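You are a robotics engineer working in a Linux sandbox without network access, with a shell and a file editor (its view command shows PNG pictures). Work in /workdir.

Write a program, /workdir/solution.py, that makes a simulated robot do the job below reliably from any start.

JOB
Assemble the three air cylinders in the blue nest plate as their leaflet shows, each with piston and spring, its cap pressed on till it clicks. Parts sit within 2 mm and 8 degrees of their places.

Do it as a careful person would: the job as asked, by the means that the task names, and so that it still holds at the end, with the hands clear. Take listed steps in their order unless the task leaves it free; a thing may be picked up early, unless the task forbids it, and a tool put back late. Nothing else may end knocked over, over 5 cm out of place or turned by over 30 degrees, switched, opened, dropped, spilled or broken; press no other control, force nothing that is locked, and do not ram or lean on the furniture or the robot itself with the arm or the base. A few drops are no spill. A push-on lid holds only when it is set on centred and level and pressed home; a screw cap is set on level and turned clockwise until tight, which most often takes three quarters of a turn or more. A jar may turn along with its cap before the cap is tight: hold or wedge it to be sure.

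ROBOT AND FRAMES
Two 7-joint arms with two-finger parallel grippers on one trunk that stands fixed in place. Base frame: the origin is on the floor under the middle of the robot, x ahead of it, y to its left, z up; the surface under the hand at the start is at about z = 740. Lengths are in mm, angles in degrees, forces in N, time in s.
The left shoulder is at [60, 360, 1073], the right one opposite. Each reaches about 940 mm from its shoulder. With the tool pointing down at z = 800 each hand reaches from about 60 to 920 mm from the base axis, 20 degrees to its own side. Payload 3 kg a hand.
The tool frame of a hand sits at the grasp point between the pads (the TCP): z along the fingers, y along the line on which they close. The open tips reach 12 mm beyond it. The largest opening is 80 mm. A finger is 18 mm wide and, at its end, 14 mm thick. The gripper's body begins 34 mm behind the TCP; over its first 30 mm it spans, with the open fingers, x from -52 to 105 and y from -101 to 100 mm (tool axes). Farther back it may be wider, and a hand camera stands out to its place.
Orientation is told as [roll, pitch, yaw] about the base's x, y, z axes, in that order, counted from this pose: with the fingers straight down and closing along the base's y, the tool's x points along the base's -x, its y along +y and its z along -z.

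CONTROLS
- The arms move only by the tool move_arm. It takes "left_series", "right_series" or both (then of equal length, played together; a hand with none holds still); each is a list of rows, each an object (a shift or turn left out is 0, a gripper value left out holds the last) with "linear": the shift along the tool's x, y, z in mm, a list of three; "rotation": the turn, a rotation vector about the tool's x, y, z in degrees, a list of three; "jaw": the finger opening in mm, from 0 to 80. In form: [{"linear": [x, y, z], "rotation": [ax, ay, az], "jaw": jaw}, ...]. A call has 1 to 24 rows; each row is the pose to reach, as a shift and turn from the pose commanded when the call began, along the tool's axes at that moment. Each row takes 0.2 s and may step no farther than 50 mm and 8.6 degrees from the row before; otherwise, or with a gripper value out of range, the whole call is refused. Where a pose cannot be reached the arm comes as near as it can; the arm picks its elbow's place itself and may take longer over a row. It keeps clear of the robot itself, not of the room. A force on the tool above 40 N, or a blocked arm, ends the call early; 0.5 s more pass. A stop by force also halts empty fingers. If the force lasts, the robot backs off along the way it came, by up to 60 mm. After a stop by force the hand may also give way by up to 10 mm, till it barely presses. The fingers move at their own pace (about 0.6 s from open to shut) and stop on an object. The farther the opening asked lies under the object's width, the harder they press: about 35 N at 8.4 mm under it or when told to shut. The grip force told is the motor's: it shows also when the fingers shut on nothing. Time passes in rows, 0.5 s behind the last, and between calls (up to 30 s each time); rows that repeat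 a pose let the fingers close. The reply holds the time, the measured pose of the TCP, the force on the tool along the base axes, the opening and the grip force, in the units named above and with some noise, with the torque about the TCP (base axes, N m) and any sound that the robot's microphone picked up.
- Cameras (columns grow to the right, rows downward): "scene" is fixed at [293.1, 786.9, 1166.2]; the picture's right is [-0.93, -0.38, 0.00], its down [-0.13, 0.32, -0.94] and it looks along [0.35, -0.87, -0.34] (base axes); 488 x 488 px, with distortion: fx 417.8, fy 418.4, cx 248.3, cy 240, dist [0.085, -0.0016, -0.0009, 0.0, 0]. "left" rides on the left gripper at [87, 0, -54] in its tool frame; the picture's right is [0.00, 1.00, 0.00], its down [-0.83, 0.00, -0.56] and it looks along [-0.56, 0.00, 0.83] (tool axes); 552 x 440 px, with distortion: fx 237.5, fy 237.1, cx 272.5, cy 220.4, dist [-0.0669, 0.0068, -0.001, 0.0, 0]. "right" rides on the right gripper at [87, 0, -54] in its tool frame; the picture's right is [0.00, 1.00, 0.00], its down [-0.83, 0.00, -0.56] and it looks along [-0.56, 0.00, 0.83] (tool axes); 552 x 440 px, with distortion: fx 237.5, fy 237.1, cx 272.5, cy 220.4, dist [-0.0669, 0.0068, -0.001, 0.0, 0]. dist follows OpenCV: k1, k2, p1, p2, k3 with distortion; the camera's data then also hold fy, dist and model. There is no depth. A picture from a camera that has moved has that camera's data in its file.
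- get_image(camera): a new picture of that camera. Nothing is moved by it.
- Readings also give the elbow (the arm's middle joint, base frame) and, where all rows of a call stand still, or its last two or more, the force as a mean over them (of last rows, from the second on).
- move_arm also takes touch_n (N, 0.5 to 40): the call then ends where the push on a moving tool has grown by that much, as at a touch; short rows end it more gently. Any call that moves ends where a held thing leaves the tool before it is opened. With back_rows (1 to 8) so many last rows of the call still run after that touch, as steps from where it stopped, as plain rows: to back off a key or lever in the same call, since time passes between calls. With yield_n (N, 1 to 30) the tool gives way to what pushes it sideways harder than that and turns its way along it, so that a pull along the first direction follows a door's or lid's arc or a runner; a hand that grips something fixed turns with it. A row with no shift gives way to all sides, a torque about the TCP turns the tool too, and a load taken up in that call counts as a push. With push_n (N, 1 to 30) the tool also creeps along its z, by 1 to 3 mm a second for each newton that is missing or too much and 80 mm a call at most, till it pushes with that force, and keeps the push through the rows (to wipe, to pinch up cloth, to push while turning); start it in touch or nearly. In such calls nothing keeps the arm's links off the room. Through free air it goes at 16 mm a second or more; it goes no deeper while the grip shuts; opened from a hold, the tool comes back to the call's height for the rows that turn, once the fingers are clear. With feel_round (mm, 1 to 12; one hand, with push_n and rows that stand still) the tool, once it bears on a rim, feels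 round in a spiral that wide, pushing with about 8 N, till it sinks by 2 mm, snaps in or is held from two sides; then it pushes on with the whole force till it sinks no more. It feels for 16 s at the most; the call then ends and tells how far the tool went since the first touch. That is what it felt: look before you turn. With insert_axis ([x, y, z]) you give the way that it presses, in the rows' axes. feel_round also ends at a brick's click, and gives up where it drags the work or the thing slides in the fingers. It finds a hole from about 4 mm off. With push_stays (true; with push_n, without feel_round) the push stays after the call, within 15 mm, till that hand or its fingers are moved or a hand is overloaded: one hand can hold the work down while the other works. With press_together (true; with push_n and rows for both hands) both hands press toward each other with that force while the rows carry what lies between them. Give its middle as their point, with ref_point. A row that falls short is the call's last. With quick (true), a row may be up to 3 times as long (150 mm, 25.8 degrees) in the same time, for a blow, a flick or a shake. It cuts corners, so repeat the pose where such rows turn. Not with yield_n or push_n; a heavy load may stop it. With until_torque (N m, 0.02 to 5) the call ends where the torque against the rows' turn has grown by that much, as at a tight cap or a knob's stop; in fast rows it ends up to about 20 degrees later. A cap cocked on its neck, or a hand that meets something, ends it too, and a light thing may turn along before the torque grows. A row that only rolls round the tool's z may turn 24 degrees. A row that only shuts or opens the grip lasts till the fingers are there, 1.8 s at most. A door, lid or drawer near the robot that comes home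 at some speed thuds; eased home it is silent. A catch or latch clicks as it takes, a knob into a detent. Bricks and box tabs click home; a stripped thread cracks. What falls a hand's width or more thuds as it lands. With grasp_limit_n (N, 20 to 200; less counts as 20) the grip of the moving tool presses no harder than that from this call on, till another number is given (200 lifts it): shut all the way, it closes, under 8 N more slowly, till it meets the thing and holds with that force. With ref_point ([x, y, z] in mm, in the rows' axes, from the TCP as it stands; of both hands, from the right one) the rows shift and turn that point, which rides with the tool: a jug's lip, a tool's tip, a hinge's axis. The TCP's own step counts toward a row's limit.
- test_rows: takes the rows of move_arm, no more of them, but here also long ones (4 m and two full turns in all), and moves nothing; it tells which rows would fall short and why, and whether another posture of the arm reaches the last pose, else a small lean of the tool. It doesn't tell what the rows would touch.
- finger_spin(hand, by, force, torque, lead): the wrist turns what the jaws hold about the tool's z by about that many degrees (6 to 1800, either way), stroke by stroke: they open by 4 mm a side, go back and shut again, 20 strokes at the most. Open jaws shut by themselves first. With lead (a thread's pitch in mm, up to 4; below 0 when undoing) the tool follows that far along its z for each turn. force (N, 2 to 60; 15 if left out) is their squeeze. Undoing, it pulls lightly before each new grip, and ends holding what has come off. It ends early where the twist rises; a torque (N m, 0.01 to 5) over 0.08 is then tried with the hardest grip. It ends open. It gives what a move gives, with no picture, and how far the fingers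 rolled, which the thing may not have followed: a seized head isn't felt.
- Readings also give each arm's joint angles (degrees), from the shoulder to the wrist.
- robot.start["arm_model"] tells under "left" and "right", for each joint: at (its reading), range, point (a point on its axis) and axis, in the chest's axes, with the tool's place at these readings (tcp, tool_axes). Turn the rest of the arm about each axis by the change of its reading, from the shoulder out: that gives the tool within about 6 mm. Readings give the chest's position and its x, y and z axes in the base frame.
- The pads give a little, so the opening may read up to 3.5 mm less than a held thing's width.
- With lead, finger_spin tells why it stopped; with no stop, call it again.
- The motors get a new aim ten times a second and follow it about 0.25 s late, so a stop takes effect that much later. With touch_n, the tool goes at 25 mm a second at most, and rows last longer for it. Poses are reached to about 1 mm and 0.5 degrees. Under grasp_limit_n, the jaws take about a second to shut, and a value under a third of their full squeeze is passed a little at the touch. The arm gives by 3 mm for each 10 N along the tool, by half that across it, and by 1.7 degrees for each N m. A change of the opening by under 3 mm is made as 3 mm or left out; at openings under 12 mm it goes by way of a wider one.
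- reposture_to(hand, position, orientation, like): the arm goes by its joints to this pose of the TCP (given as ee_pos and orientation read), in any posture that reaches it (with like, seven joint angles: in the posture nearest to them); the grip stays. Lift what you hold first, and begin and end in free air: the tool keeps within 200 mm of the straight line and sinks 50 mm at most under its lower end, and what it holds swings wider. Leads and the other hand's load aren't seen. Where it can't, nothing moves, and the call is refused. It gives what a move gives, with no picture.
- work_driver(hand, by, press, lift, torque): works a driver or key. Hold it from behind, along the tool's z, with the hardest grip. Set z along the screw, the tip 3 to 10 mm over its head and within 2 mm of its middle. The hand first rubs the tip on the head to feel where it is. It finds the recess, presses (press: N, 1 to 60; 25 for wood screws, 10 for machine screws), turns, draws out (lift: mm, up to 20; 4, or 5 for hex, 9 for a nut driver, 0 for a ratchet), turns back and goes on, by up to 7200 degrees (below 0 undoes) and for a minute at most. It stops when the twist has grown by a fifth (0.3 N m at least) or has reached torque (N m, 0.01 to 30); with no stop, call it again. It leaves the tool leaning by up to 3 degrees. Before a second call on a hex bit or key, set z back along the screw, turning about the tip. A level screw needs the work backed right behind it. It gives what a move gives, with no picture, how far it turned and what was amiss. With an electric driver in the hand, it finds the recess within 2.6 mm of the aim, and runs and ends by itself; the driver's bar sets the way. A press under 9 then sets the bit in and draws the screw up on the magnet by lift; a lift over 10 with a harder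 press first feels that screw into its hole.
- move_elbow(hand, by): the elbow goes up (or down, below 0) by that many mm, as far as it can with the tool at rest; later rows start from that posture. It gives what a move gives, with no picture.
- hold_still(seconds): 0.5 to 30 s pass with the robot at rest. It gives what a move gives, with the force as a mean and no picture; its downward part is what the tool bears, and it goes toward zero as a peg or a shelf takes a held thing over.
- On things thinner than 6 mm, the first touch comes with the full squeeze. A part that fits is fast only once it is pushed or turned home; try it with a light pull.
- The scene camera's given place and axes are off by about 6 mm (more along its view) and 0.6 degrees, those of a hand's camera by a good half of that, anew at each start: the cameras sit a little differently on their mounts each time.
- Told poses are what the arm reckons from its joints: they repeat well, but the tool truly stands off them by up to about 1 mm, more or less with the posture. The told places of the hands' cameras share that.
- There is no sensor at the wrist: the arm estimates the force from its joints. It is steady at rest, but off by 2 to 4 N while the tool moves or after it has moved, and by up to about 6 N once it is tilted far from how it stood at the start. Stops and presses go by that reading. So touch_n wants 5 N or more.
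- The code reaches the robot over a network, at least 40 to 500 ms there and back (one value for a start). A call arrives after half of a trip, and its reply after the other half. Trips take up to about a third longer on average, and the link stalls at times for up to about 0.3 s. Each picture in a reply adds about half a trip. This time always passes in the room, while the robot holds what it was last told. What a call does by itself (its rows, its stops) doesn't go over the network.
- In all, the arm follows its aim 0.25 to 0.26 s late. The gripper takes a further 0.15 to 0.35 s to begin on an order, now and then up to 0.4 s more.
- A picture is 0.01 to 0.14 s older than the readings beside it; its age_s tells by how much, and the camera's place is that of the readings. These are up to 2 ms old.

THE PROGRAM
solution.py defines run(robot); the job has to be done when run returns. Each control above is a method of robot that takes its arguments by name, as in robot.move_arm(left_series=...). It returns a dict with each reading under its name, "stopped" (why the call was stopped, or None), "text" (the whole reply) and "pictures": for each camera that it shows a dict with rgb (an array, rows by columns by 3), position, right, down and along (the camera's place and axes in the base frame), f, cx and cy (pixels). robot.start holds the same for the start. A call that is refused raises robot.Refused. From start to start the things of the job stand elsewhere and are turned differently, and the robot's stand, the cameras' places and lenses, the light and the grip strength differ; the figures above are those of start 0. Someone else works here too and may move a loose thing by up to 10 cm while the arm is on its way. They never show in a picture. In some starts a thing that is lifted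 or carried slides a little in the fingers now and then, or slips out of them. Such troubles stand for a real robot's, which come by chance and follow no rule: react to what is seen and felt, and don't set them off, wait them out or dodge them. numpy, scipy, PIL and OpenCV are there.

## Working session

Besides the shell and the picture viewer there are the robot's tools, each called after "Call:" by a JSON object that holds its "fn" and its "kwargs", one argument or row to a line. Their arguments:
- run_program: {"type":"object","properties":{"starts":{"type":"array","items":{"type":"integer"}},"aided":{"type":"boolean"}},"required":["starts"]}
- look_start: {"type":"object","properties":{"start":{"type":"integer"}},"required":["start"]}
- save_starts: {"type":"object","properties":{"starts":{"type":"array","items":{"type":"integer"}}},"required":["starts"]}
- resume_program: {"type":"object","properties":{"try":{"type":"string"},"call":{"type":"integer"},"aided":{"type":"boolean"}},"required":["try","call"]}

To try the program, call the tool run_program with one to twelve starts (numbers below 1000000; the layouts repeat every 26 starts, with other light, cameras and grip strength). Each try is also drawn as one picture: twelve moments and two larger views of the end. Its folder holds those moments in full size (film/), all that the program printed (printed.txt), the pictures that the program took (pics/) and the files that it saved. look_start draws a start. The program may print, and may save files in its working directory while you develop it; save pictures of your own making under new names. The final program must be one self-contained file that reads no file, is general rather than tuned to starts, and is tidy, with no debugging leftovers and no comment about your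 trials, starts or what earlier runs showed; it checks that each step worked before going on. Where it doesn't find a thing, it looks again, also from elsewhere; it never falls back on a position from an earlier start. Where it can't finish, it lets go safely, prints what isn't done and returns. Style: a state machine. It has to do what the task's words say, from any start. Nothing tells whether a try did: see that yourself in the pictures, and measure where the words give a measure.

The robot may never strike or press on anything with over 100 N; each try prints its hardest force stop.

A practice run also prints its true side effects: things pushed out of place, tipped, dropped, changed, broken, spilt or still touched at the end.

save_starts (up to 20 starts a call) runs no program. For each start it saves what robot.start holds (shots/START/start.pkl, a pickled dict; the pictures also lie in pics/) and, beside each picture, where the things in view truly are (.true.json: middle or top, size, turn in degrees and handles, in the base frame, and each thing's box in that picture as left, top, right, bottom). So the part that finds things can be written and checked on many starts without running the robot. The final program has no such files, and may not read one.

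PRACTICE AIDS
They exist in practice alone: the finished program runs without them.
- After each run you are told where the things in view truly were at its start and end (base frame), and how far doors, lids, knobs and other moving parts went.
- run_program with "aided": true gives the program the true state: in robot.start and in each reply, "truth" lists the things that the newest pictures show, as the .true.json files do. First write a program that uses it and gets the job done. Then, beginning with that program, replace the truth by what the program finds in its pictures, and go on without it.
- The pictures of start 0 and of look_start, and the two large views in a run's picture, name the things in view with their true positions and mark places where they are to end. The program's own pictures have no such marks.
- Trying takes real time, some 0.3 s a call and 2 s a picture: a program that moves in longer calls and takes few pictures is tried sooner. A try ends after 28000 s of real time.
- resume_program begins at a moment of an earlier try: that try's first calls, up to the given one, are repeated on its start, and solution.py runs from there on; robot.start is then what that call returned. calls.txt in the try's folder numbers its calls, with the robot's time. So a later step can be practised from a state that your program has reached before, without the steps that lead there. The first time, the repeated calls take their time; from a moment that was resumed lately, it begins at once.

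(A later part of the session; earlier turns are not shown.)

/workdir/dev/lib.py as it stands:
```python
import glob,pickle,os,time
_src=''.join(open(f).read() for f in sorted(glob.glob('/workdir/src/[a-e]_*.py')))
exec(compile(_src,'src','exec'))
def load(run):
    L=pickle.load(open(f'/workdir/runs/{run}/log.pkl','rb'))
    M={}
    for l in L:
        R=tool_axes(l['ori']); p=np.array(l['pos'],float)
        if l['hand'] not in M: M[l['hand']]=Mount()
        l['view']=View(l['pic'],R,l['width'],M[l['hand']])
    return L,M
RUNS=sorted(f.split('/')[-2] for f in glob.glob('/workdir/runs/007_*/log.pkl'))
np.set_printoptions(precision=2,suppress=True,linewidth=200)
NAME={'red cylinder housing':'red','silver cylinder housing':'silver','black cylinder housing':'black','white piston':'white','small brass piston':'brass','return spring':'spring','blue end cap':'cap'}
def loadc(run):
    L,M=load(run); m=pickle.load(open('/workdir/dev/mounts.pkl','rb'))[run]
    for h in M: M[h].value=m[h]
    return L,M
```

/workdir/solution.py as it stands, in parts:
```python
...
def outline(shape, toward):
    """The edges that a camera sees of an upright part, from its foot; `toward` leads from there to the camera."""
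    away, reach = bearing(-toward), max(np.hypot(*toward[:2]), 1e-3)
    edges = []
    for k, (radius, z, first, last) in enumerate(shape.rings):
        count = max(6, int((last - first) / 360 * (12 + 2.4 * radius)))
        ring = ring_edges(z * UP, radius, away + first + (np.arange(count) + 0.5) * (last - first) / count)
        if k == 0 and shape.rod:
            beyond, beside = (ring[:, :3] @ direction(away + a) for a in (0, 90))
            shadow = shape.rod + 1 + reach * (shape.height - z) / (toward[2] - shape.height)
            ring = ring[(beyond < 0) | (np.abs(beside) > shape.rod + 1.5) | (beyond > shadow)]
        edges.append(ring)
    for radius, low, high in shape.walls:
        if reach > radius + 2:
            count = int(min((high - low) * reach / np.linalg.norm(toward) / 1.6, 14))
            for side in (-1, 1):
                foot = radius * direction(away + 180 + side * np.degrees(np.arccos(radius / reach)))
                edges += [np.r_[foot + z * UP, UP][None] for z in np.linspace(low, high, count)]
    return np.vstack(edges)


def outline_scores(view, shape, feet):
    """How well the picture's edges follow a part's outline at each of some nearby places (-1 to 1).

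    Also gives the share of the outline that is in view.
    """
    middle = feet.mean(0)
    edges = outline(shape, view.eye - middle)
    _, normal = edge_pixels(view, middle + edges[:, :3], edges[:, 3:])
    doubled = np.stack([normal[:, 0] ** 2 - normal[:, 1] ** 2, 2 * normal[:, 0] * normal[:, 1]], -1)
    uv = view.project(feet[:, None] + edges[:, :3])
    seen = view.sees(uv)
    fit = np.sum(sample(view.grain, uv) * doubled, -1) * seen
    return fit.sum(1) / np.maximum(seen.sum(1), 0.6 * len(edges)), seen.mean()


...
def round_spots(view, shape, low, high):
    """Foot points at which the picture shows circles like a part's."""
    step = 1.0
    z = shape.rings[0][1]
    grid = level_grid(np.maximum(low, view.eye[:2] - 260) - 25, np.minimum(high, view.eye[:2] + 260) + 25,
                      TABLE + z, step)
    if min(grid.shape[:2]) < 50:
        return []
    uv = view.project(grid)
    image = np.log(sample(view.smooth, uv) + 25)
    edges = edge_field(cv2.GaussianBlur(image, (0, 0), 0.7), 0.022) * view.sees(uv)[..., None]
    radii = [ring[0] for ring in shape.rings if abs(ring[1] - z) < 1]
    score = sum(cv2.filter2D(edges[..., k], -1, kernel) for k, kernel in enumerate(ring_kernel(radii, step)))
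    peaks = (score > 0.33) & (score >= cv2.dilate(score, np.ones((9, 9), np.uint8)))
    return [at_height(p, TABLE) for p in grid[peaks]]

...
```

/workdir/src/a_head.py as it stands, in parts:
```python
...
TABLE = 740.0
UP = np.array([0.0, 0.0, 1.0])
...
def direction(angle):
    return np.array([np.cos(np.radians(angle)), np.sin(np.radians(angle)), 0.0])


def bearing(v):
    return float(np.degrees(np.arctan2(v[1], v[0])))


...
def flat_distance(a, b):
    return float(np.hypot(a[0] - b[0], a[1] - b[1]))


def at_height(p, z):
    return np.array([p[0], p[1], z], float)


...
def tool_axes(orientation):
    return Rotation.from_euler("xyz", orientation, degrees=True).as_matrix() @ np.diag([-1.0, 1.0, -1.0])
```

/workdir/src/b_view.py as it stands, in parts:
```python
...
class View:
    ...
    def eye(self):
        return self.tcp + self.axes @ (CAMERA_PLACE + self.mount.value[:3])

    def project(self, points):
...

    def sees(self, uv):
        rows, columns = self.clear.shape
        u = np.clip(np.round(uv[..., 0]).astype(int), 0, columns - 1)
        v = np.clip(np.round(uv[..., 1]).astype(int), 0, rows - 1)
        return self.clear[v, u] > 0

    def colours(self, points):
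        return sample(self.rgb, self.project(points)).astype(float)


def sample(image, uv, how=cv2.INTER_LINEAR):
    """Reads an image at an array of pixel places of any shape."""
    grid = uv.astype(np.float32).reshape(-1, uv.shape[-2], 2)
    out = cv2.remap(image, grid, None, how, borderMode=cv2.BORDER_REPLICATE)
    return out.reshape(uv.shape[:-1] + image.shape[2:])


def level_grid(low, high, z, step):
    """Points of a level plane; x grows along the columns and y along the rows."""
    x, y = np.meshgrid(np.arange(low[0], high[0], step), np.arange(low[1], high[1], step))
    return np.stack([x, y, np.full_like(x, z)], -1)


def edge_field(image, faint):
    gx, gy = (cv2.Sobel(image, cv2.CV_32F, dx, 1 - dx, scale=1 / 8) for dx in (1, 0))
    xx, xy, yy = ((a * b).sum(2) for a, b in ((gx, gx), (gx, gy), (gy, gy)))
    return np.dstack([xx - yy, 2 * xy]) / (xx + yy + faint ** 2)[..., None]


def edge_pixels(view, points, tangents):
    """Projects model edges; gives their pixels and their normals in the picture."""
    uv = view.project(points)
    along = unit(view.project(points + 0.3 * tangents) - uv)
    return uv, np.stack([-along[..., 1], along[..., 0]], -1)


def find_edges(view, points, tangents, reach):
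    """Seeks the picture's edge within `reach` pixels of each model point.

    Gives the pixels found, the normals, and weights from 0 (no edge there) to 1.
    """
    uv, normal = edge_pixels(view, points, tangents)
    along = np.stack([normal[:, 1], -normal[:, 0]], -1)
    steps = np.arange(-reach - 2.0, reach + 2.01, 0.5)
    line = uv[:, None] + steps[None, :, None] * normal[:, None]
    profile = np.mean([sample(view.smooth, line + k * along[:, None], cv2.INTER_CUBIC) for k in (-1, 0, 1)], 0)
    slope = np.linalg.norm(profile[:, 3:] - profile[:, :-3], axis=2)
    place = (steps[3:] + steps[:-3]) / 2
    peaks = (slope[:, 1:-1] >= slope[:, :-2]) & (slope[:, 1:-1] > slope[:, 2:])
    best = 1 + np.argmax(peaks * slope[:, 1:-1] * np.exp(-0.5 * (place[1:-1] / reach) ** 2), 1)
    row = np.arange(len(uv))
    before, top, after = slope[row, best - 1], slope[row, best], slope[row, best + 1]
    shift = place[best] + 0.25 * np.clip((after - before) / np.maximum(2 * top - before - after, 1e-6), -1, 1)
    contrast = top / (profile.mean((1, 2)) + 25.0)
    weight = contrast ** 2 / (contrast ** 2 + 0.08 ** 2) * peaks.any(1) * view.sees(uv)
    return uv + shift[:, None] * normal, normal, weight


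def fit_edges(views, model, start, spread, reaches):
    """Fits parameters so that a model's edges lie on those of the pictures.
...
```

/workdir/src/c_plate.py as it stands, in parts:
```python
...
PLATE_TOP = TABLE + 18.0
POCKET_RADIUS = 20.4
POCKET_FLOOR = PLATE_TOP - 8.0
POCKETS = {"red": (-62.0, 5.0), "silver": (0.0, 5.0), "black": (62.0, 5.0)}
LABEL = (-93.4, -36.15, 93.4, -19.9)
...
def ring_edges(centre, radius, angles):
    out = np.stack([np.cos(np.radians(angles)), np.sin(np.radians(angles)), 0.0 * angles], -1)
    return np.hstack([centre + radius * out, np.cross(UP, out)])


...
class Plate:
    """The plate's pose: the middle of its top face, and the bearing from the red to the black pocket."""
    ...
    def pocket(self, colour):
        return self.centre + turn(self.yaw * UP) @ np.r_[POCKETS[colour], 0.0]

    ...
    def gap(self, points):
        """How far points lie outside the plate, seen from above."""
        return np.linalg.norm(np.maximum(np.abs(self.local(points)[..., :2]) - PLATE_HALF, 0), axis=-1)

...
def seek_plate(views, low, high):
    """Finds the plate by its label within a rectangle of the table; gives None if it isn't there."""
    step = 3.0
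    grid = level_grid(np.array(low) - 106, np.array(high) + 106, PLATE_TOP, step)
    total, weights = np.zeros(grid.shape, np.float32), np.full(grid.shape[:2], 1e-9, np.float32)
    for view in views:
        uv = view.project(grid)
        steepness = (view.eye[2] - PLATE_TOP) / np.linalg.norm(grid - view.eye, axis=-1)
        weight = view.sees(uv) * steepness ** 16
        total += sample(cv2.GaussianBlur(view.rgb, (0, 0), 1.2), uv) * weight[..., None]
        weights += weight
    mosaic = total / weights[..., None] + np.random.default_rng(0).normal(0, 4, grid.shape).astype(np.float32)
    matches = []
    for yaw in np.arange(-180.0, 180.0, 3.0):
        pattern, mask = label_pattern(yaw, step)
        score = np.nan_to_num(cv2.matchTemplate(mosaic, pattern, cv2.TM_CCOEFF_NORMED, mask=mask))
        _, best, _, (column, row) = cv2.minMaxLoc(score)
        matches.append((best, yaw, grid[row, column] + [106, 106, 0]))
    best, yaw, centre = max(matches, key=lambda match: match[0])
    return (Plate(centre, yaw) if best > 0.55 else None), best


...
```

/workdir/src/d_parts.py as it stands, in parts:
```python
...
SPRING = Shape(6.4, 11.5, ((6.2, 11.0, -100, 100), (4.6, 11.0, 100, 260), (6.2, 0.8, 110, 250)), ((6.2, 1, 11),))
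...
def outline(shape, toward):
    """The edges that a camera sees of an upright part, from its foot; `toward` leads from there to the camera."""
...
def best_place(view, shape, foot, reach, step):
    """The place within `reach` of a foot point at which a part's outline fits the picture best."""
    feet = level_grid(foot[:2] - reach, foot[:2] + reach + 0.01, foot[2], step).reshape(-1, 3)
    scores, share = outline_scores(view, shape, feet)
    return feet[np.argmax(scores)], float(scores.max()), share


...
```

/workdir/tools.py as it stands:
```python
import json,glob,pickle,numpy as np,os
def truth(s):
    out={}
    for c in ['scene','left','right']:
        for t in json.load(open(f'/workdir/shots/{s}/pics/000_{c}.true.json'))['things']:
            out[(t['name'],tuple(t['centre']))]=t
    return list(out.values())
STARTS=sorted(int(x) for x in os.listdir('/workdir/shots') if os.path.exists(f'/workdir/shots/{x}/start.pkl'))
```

View /tmp/s.png

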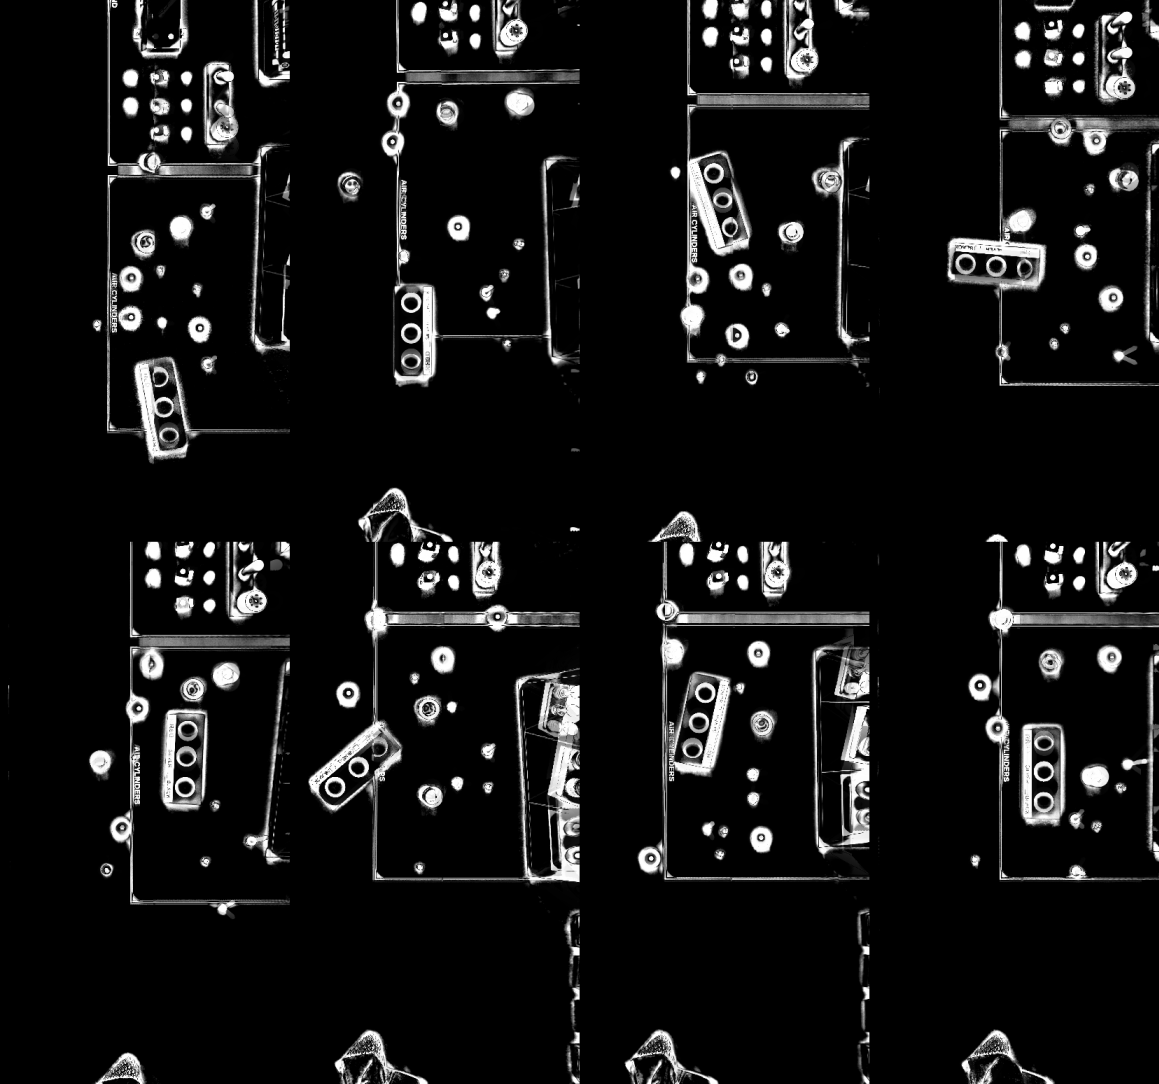

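```bash
cd /workdir/dev; cat > t_spr.py <<'EOF'
from lib import *
ims=[]
for run in RUNS:
    L,M=loadc(run); row=[]
    S=[l for l in L if l['tag']=='survey']
    sp={tuple(t['centre']) for t in S[0]['truth']+S[4]['truth']+S[8]['truth']+S[13]['truth']+S[10]['truth'] if t['name']=='return spring'}
    def crop(v,f):
        g,s,_=best_place(v,SPRING,f,3,.5)
        c=v.project(g+6*UP); k=np.linalg.norm(v.project(g+6*UP+v.told_axes[:,0]*14)-c)
        z=60/k
        im=cv2.warpAffine(v.rgb,np.array([[z,0,60-z*c[0]],[0,z,60-z*c[1]]]),(120,120),flags=cv2.INTER_CUBIC)[...,::-1].copy()
        for p in v.project(g+outline(SPRING,v.eye-g)[:,:3]): cv2.circle(im,tuple(np.round((p-c)*z+60).astype(int)),0,(0,0,255),-1)
        cv2.putText(im,'%.2f %d'%(s,flat_distance(v.eye,g)),(2,11),0,.4,(0,255,255),1)
        return im
    for c in list(sp)[:3]:
        f=at_height(c,TABLE)
        for l in sorted([l for l in S if l['view'].sees(l['view'].project(f))],key=lambda l:flat_distance(l['view'].eye,f))[:2]: row.append(crop(l['view'],f))
    for l in L:
        if l['tag']=='close return spring':
            t=min([t for t in l['truth'] if t['name']=='return spring'] or [dict(centre=[600,0])],key=lambda t:flat_distance(t['centre'],l['pos']))
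            row.append(crop(l['view'],at_height(t['centre'],TABLE)))
    row=(row+[row[0]*0]*12)[:12]
    ims.append(np.hstack(row))
cv2.imwrite('/tmp/s.png',np.vstack(ims))
EOF
python3 t_spr.py
```

```text
(no output)
```

View /tmp/s.png

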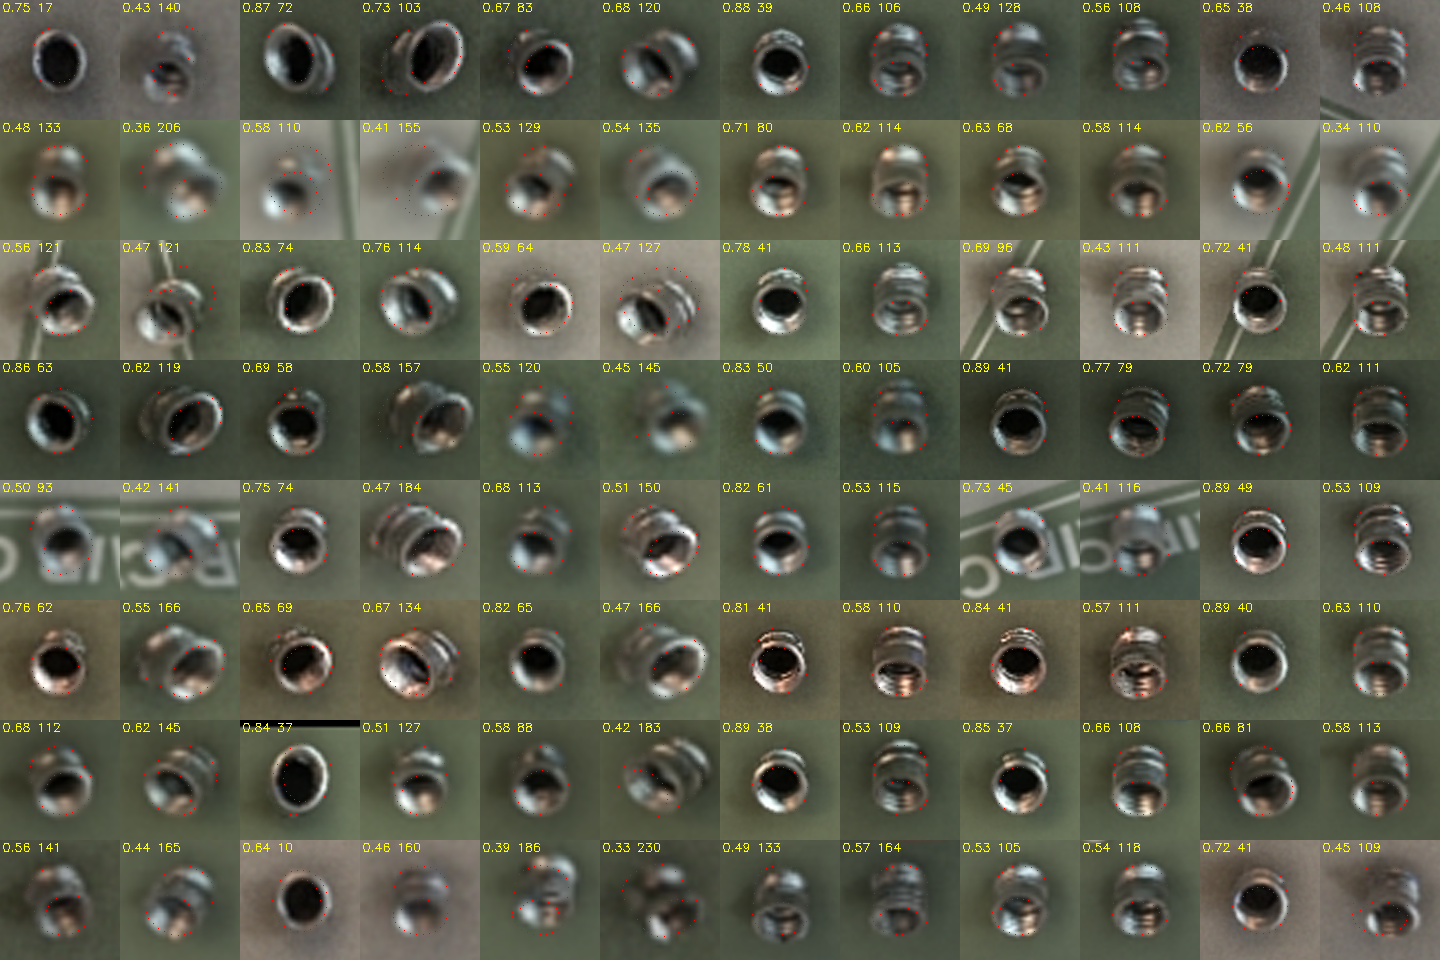

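```bash
cd /workdir/dev; cat > t_hand.py <<'EOF'
from lib import *
import sys; sys.path.insert(0,'/workdir')
from tools import STARTS
import itertools
BOX=[((-9,40,-8),(9,57,12)),((-9,-57,-8),(9,-40,12)),((-32,-102,-110),(32,102,-34)),((70,-22,-95),(106,22,-44))]
rows=[]
for s in STARTS:
    st=pickle.load(open(f'/workdir/shots/{s}/start.pkl','rb'))
    pic=st['pictures']['scene']
    for h in ('left','right'):
        p=np.array(st[h+'_ee_pos']); d=p-pic['position']
        A=np.array([pic['right'],pic['down'],pic['along']]); q=A@(d+[0,0,60]); uv=pic['f']*q[:2]/q[2]+[pic['cx'],pic['cy']]
        if q[2]>0 and 60<uv[0]<430 and 60<uv[1]<400: rows.append((abs(d[0])/abs(d[1]),s,h,np.linalg.norm(d),st))
print({tuple(r[4]['chest position']) for r in rows})
rows.sort(key=lambda r:r[0]+r[3]/1500); ims=[]
for _,s,h,dist,st in rows[:4]+rows[-2:]:
    pic=st['pictures']['scene']; R=tool_axes(st[h+'_orientation']); p=np.array(st[h+'_ee_pos']); A=np.array([pic['right'],pic['down'],pic['along']])
    def pr(t):
        q=A@(p+R@t-pic['position']); x=q[:2]/q[2]; return pic['f']*x*(1+pic['dist'][0]*(x@x))+[pic['cx'],pic['cy']]
    c=pr(np.array([20,0,-70.])); z=dist/pic['f']*1.5
    im=cv2.warpAffine(np.ascontiguousarray(pic['rgb'][...,::-1]),np.array([[z,0,230-z*c[0]],[0,z,200-z*c[1]]]),(460,400),flags=cv2.INTER_CUBIC)
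    for lo,hi in BOX:
        C=list(itertools.product(*zip(lo,hi)))
        for a,b in itertools.combinations(C,2):
            if sum(x!=y for x,y in zip(a,b))==1: cv2.line(im,*[tuple(((pr(np.array(t,float))-c)*z+[230,200]).astype(int)) for t in (a,b)],(0,255,0),1)
    for t in ((-52,0,-34),(-52,0,-64)): cv2.circle(im,tuple(((pr(np.array(t,float))-c)*z+[230,200]).astype(int)),3,(0,0,255),-1)
    ims.append(im)
cv2.imwrite('/tmp/s.png',np.vstack([np.hstack(ims[:3]),np.hstack(ims[3:6])]))
from tools import truth
for s in STARTS:
    T=truth(s); far=[]
    pl=[t for t in T if 'nest' in t['name']][0]; P=Plate(at_height(pl['centre'],758),pl['yaw'])
    f=lambda c:min(np.hypot(c[0]-60,c[1]-360),np.hypot(c[0]-60,c[1]+360))
    print(s,[int(f(P.pocket(c))) for c in POCKETS],[(NAME[t['name']],int(f(t['centre']))) for t in T if t['name'] in NAME and f(t['centre'])>780],end=' | ')
EOF
python3 t_hand.py
```

```text
{(-0.0, -0.0, 1072.8), (0.1, -0.1, 1073.0), (0.1, 0.1, 1073.0), (-0.0, -0.1, 1073.0), (-0.0, -0.0, 1073.0), (0.0, 0.2, 1073.1), (0.1, 0.0, 1073.1), (-0.0, 0.0, 1073.1), (0.1, -0.1, 1072.9), (-0.0, 0.1, 1073.0), (0.0, -0.1, 1072.9), (-0.1, 0.1, 1073.1), (0.0, 0.0, 1072.9), (-0.2, -0.1, 1072.9), (-0.1, -0.2, 1073.1)}
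0 [610, 605, 605] [] | 1 [495, 457, 426] [] | 2 [539, 600, 661] [] | 4 [545, 574, 607] [] | 5 [534, 549, 572] [] | 6 [529, 559, 595] [] | 7 [566, 565, 571] [('spring', 798)] | 8 [556, 509, 466] [] | 9 [640, 583, 527] [('black', 783), ('brass', 811), ('cap', 838)] | 10 [531, 566, 605] [] | 11 [613, 577, 545] [] | 12 [593, 560, 532] [] | 14 [573, 597, 571] [('spring', 806), ('cap', 782)] | 15 [650, 662, 680] [('white', 857)] | 16 [456, 430, 412] [] | 17 [405, 411, 427] [] | 18 [425, 485, 541] [] | 19 [706, 658, 608] [('cap', 787)] | 20 [507, 503, 506] [] | 21 [602, 640, 624] [('red', 802), ('cap', 802)] | 22 [614, 621, 592] [] | 23 [631, 648, 671] [('spring', 816), ('brass', 819), ('spring', 797)] | 24 [540, 496, 456] [] | 25 [424, 415, 416] [] | 29 [638, 582, 527] [('cap', 823)] | 
```

View /tmp/s.png

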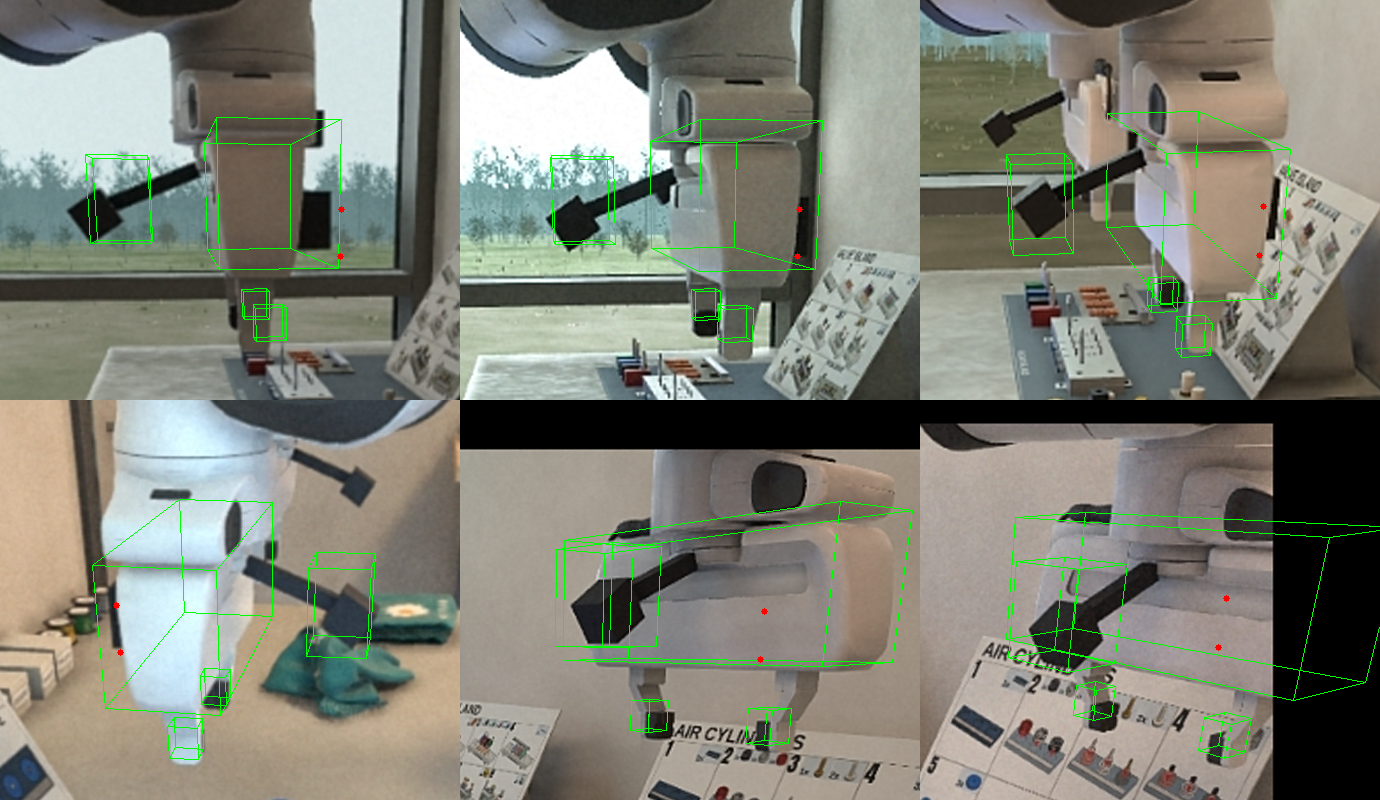

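```bash
cd /workdir; python3 - <<'EOF'
import re
s=open('src/b_view.py').read()
s=s.replace('''    def sees(self, uv):''','''    def hide(self, points, margin):
        """Takes the outline of a body with these corners out of the mask."""
        hull = cv2.convexHull(np.round(self.project(points)).astype(np.int32))
        cv2.fillConvexPoly(self.clear, hull, 0)
        cv2.polylines(self.clear, [hull], True, 0, 2 * margin)

    def sees(self, uv):''')
s=s.replace('''    def colours(self, points):
        return sample(self.rgb, self.project(points)).astype(float)
''','''    def slant(self, point):
        """The angle between the plumb line and the line of sight to a point."""
        return np.degrees(np.arctan2(flat_distance(self.eye, point), self.eye[2] - point[2]))

    def colour(self, points):
        """The typical colour of those of the points that are in view."""
        uv = self.project(points)
        colours = sample(self.rgb, uv)[self.sees(uv)]
        return np.median(colours, 0) + 1.0 if len(colours) else np.ones(3)
''')
s=s.replace('''def edge_field(image, faint):''','''def from_above(views, grid, convert=lambda image: image):
    """Puts pictures together on a level plane, each where it looks down most steeply.

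    `convert` is applied to each of them first; it takes and gives an image with channels.
    """
    total, weights = 0.0, 1e-9
    for view in views:
        uv = view.project(grid)
        steepness = (view.eye[2] - grid[0, 0, 2]) / np.linalg.norm(grid - view.eye, axis=-1)
        weight = (view.sees(uv) * steepness ** 16)[..., None]
        total, weights = total + convert(sample(view.smooth, uv)) * weight, weights + weight
    return (total / weights).astype(np.float32)


def stand_out(image):
    """From 0 where an image of the table looks like its surroundings to 1 where something stands out."""
    ground = cv2.medianBlur(image.astype(np.uint8), 31)
    return np.clip((np.abs(np.log((image + 25) / (ground + 25.0))).max(2, keepdims=True) - 0.08) / 0.2, 0, 1)


def peaks(score, least):
    return (score > least) & (score >= cv2.dilate(score, np.ones((9, 9), np.uint8)))


def edge_field(image, faint):''')
s=s.replace("peaks = (slope[:, 1:-1]","crests = (slope[:, 1:-1]").replace("np.argmax(peaks * slope","np.argmax(crests * slope").replace("* peaks.any(1)","* crests.any(1)")
open('src/b_view.py','w').write(s)

s=open('src/c_plate.py').read()
a=s.index("    total, weights = np.zeros(grid.shape"); b=s.index("    matches = []")
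s=s[:a]+'''    mosaic = cv2.GaussianBlur(from_above(views, grid), (0, 0), 0.5)
    mosaic += np.random.default_rng(0).normal(0, 4, grid.shape).astype(np.float32)
'''+s[b:]
s=s.replace("return (Plate(centre, yaw) if best > 0.55 else None), best","return Plate(centre, yaw) if best > 0.55 else None")
s=s.replace("POCKET_FLOOR = PLATE_TOP - 8.0\n","")
open('src/c_plate.py','w').write(s)
EOF
cat > src/d_parts.py <<'EOF'


# ---------------------------------------------------------------- the parts

@dataclass(frozen=True)
class Shape:
    """A round part that stands upright. Heights count from its foot."""
    tiers: tuple        # its body as stacked cylinders: (radius, lowest, highest)
    rings: tuple        # its round edges: (radius, height, first angle, last angle), 0 degrees facing away
    walls: tuple        # its straight edges: (radius, lowest, highest)
    face: tuple         # where its colour shows: (radius, height)
    sure: float         # the least score at which a picture is taken to show it

    @property
    def radius(self):
        return max(tier[0] for tier in self.tiers)

    @property
    def height(self):
        return self.tiers[-1][2]

    def body(self):
        """Points on its surface."""
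        return np.vstack([ring_edges(z * UP, r, np.arange(0.0, 360, 15 if r > 10 else 45))[:, :3]
                          for radius, low, high in self.tiers for r in (radius, radius / 2)
                          for z in np.linspace(low, high, 2 + int((high - low) / 8))])


def piston_shape(radius):
    return Shape(((radius, 0, 6), (4, 6, 38)), ((radius, 6.0, -180, 180), (2.9, 38.0, -80, 80)), ((4.0, 9, 35),),
                 (radius - 2, 6), 0.6)


HOUSING = Shape(((20, 0, 25),), ((19.8, 24.8, -180, 180), (13.6, 24.8, -180, 180)), ((20.0, 3, 23),), (17, 25), 0.7)
CAP = Shape(((20, 0, 11.6),), ((19.8, 11.5, -180, 180), (4.5, 11.6, -180, 180)), (), (12, 11.6), 0.75)
SPRING = Shape(((6.4, 0, 11.5),), ((6.2, 11.0, -100, 100), (4.6, 11.0, 100, 260), (6.2, 0.8, 110, 250)),
               ((6.2, 1, 11),), (5.5, 10), 0.5)
POCKET = Shape(((20.4, 0, 8),), ((20.4, 8.0, -180, 180),), (), (12, 0), 0.5)
SHAPES = {"red": HOUSING, "silver": HOUSING, "black": HOUSING, "cap": CAP,
          "white": piston_shape(10), "brass": piston_shape(8), "spring": SPRING}


@dataclass(eq=False)
class Part:
    kind: str
    foot: np.ndarray
    score: float = 1.0

    @property
    def shape(self):
        return SHAPES[self.kind]


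def colour_fits(kind, colour):
    red, blue, light = colour[0] / colour[1], colour[2] / colour[1], colour.mean()
    grey = 0.75 < red < 1.5 and 0.68 < blue < 1.2
    return {"red": red > 1.8 and blue > 0.5, "cap": blue > 1.25 and red < 0.8, "brass": red > 1.05 and blue < 0.62,
            "black": grey and light < 85, "silver": grey and light > 80, "white": grey and light > 80,
            "spring": grey}[kind]


def face_colour(view, shape, foot):
    radius, z = shape.face
    return view.colour(ring_edges(foot + z * UP, radius, np.arange(0.0, 360, 10))[:, :3])


def outline(shape, toward):
    """The edges that a camera sees of an upright part, from its foot; `toward` leads from there to the camera."""
    away, reach = bearing(-toward), max(np.hypot(*toward[:2]), 1e-3)
    edges = []
    for radius, z, first, last in shape.rings:
        count = max(6, int((last - first) / 360 * (12 + 2.4 * radius)))
        ring = ring_edges(z * UP, radius, away + first + (np.arange(count) + 0.5) * (last - first) / count)
        rod, _, top = shape.tiers[-1]
        if rod < radius and z < top:
            beyond, beside = (ring[:, :3] @ direction(away + a) for a in (0, 90))
            shadow = rod + 1 + reach * (top - z) / max(toward[2] - top, 1.0)
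            ring = ring[(beyond < 0) | (np.abs(beside) > rod + 1.5) | (beyond > shadow)]
        edges.append(ring)
    for radius, low, high in shape.walls:
        if reach > radius + 2:
            count = int(min((high - low) * reach / np.linalg.norm(toward) / 1.6, 14))
            for side in (-1, 1):
                foot = radius * direction(away + 180 + side * np.degrees(np.arccos(radius / reach)))
                edges += [np.r_[foot + z * UP, UP][None] for z in np.linspace(low, high, count)]
    return np.vstack(edges)


def outline_scores(view, shape, feet):
    """How well the picture's edges follow a part's outline at each of some nearby places (-1 to 1)."""
    middle = feet.mean(0)
    edges = outline(shape, view.eye - middle)
    _, normal = edge_pixels(view, middle + edges[:, :3], edges[:, 3:])
    doubled = np.stack([normal[:, 0] ** 2 - normal[:, 1] ** 2, 2 * normal[:, 0] * normal[:, 1]], -1)
    uv = view.project(feet[:, None] + edges[:, :3])
    seen = view.sees(uv)
    fit = np.sum(sample(view.grain, uv) * doubled, -1) * seen
    return fit.sum(1) / np.maximum(seen.sum(1), 0.5 * len(edges))


def best_place(view, shape, foot, reach, step):
    """The place within `reach` of a foot point at which a part's outline fits the picture best, and its score."""
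    feet = level_grid(foot[:2] - reach, foot[:2] + reach + 0.01, foot[2], step).reshape(-1, 3)
    scores = outline_scores(view, shape, feet)
    return feet[np.argmax(scores)], float(scores.max())


def locate(view, shape, guess, reach):
    """The exact foot point of an upright part that stands within `reach` of a guess, and its score."""
    foot, score = best_place(view, shape, guess, reach, 0.5)
    edges = outline(shape, view.eye - foot)
    place, _ = fit_edges([view], lambda x, _: (at_height(x, foot[2]) + edges[:, :3], edges[:, 3:]),
                         foot[:2], (1.0, 1.0), (2.5, 2, 1.5))
    return at_height(place, foot[2]), score


def spring_score(view, foot, outline_score):
    """A spring's edges are faint, so its dark core and its small size count as well."""
    core = view.colour(ring_edges(foot + 6 * UP, 1.2, np.arange(0.0, 360, 30))[:, :3]).mean()
    depth = np.log((face_colour(view, SPRING, foot).mean() + 25) / (core + 25))
    grid = level_grid(foot[:2] - 45, foot[:2] + 45.1, foot[2] + 6, 1.5)
    size = blob_scores(stand_out(sample(view.smooth, view.project(grid))))[30, 30]
    return outline_score, size, depth


def blob_scores(clutter):
    """How much each place of a clutter map (1.5 mm a pixel) is like a small thing on bare ground."""
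    radius = 1.5 * np.hypot(*np.mgrid[-12:13, -12:13])
    inner, outer = radius < 5.5, (radius > 11) & (radius < 17)
    return cv2.filter2D(clutter, -1, inner / inner.sum() - outer / outer.sum())


def round_spots(view, shape, low, high):
    """Foot points at which the picture shows circles like a part's."""
    z = shape.rings[0][1]
    grid = level_grid(np.maximum(low, view.eye[:2] - 230) - 25, np.minimum(high, view.eye[:2] + 230) + 25,
                      TABLE + z, 1.0)
    if min(grid.shape[:2]) < 50:
        return []
    uv = view.project(grid)
    image = cv2.GaussianBlur(np.log(sample(view.smooth, uv) + 25), (0, 0), 0.7)
    edges = edge_field(image, 0.022) * view.sees(uv)[..., None]
    y, x = np.mgrid[-23:24, -23:24]
    ring = sum(np.exp(-0.5 * ((np.hypot(x, y) - r) / 0.6) ** 2) / r for r, h, *_ in shape.rings if abs(h - z) < 1)
    score = sum(cv2.filter2D(edges[..., k], -1, ring * wave(2 * np.arctan2(y, x)) / ring.sum())
                for k, wave in enumerate((np.cos, np.sin)))
    return [at_height(p, TABLE) for p in grid[peaks(score, 0.33)]]
EOF
cd dev; cat > t_blob.py <<'EOF'
from lib import *
pos=[];neg=[];cl=[]
for run in RUNS:
    L,M=loadc(run); T={}
    for l in L:
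        if l['tag']!='survey': continue
        for t in l['truth']: T[(t['name'],tuple(t['centre']))]=t
    T=list(T.values()); t0=time.time()
    grid=level_grid((300,-480),(900,600),TABLE+6,1.5)
    S=[l['view'] for l in L if l['tag']=='survey']
    sc=blob_scores(from_above(S,grid,stand_out))
    pk=peaks(sc,.25); found=set()
    lf=[t for t in T if 'leaflet' in t['name']][0]
    for p,s in zip(grid[pk],sc[pk]):
        p=at_height(p,TABLE)
        if (p-lf['centre'])@direction(lf['yaw']+90)>-100 and abs((p-lf['centre'])@direction(lf['yaw']))<215: continue
        vs=sorted([v for v in S if v.sees(v.project(p+6*UP))],key=lambda v:v.slant(p))[:2]
        res=[best_place(v,SPRING,p,5,1) for v in vs]
        f=[spring_score(v,*r) for v,r in zip(vs,res)]
        p=res[0][0]
        near=min(T,key=lambda t:flat_distance(t['centre'],p)); d=flat_distance(near['centre'],p)
        if not colour_fits('spring',face_colour(vs[0],SPRING,p)): continue
        m=np.mean(f,0)
        row=(round(m@[1,.6,.3],2),np.round(f[0],2),np.round(f[-1],2),int(vs[0].slant(p)),round(flat_distance(res[0][0],res[-1][0]),1),run[-2:],near['name'][:9],int(d),p[:2].astype(int).tolist())
        if near['name']=='return spring' and d<5: pos.append(row); found.add(tuple(near['centre']))
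        elif not (near['name'] in NAME and d<SHAPES[NAME[near['name']]].radius+12) and not any('nest' in t['name'] and Plate(at_height(t['centre'],758),t['yaw']).gap(p)<10 for t in T): neg.append(row)
    print(run,pk.sum(),len(found),'%.1f'%(time.time()-t0),end='; ')
    for l in L:
        if l['tag']=='close return spring':
            t=min([t for t in l['truth'] if t['name']=='return spring'] or [dict(centre=[600,0])],key=lambda t:flat_distance(t['centre'],l['pos']))
            f=at_height(t['centre'],TABLE); v=l['view']
            if v.slant(f)<38: 
                g,s=locate(v,SPRING,f,4); cl.append((*spring_score(v,g,s),v.slant(f),*(g-f)[:2]))
pos.sort(key=lambda r:r[0]); neg.sort(key=lambda r:-r[0]); print()
for r in pos[:8]: print('POS',*r)
for r in neg[:12]: print('NEG',*r)
cl=np.array(cl); print(cl[np.argsort(cl[:,:3]@[1,.6,.3])][:8])
EOF
python3 t_blob.py
```

```text
007_start26 154 3 2.3; 007_start30 106 3 1.9; 007_start32 127 2 2.0; 007_start35 115 3 1.8; 007_start41 112 3 1.9; 007_start42 167 3 2.2; 007_start46 145 3 2.0; 007_start49 98 2 1.9; 
POS 0.72 [ 0.53  0.54 -0.12] [ 0.43  0.43 -0.19] 25 6.7 41 return sp 4 [592, 179]
POS 0.85 [0.58 0.47 0.19] [0.39 0.61 0.06] 28 6.4 30 return sp 3 [763, -92]
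POS 0.89 [0.44 0.68 0.68] [0.35 0.54 0.16] 33 1.0 30 return sp 0 [791, 118]
POS 1.0 [0.5  0.48 0.69] [0.52 0.47 0.65] 32 1.4 30 return sp 0 [758, 51]
POS 1.0 [0.54 0.65 0.82] [0.43 0.6  0.09] 30 2.2 35 return sp 0 [771, 234]
POS 1.02 [0.57 0.6  0.63] [0.5  0.63 0.15] 34 4.2 49 return sp 1 [786, 32]
POS 1.1 [0.54 0.6  1.46] [0.47 0.62 0.1 ] 30 4.2 32 return sp 0 [603, -130]
POS 1.12 [0.57 0.68 1.04] [0.42 0.55 0.69] 23 2.8 46 return sp 0 [599, -28]
NEG 0.97 [0.75 0.26 0.9 ] [ 0.49  0.52 -0.11] 24 6.1 30 solenoid  10 [634, 561]
NEG 0.91 [0.67 0.49 0.81] [ 0.45  0.47 -0.39] 12 6.1 32 solenoid  5 [637, 508]
NEG 0.91 [0.73 0.35 0.83] [ 0.38  0.43 -0.07] 24 4.1 49 solenoid  6 [691, 561]
NEG 0.86 [0.65 0.46 0.69] [0.27 0.52 0.02] 18 3.6 26 solenoid  7 [635, 359]
NEG 0.86 [0.7  0.37 0.67] [ 0.44  0.31 -0.1 ] 14 5.4 35 solenoid  6 [688, 520]
NEG 0.85 [0.74 0.24 1.04] [ 0.35  0.46 -0.42] 27 5.1 32 solenoid  10 [637, 573]
NEG 0.84 [ 0.46  0.7  -0.23] [0.74 0.2  0.03] 31 5.1 35 solenoid  20 [709, 587]
NEG 0.84 [0.77 0.28 0.85] [ 0.24  0.5  -0.16] 28 3.2 41 solenoid  9 [690, 573]
NEG 0.82 [0.63 0.36 0.28] [ 0.59  0.3  -0.15] 13 3.2 30 white pis 74 [543, 165]
NEG 0.81 [ 0.47  0.67 -0.24] [ 0.77 -0.1   0.39] 25 5.7 32 solenoid  13 [654, 569]
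NEG 0.8 [ 0.4   0.69 -0.42] [0.8  0.01 0.34] 23 5.0 30 solenoid  14 [653, 563]
NEG 0.8 [0.45 0.66 0.04] [0.24 0.72 0.19] 36 4.2 49 yellow co 45 [746, 600]
[[ 0.71  0.48  0.8  32.49 -0.72  0.59]
 [ 0.69  0.5   0.81 36.52  0.37  0.18]
 [ 0.62  0.58  1.21 22.64  1.13  2.7 ]
 [ 0.73  0.46  1.22 19.1  -0.07  0.02]
 [ 0.63  0.7   1.1  28.55 -0.5   0.58]
 [ 0.66  0.75  1.14 32.66  0.29 -0.53]
 [ 0.77  0.7   0.94 34.82 -0.84  0.01]
 [ 0.65  0.85  1.16 16.91 -0.85 -0.09]]
```

```bash
cd /workdir/dev; cat > t_neg.py <<'EOF'
from lib import *
ims=[]
for run,p in (('30',(634,561)),('32',(637,508)),('49',(691,561)),('26',(635,359)),('35',(688,520)),('30',(543,165)),('32',(0,0)),('49',(0,0))):
    L,M=loadc('007_start'+run); S=[l['view'] for l in L if l['tag']=='survey']
    if p==(0,0):
        p=min({tuple(t['centre']) for l in L for t in l['truth'] if t['name']=='return spring'},key=lambda c:c[0] if run=='49' else c[1]*0+c[0]); print(p)
    p=at_height(p,TABLE); col=[]
    for v in sorted([v for v in S if v.sees(v.project(p+6*UP))],key=lambda v:v.slant(p))[:2]:
        g=level_grid(p[:2]-30,p[:2]+30,746,60/170)[:170,:170]; im=sample(v.rgb,v.project(g),cv2.INTER_CUBIC)[...,::-1].copy()
        cv2.putText(im,'%d'%v.slant(p),(2,12),0,.5,(0,255,255),1); col.append(im)
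    ims.append(np.vstack(col))
cv2.imwrite('/tmp/s.png',np.hstack(ims))
EOF
python3 t_neg.py
```

```text
(559.0, -164.0, 746.0)
(525.0, -41.0, 746.0)
```

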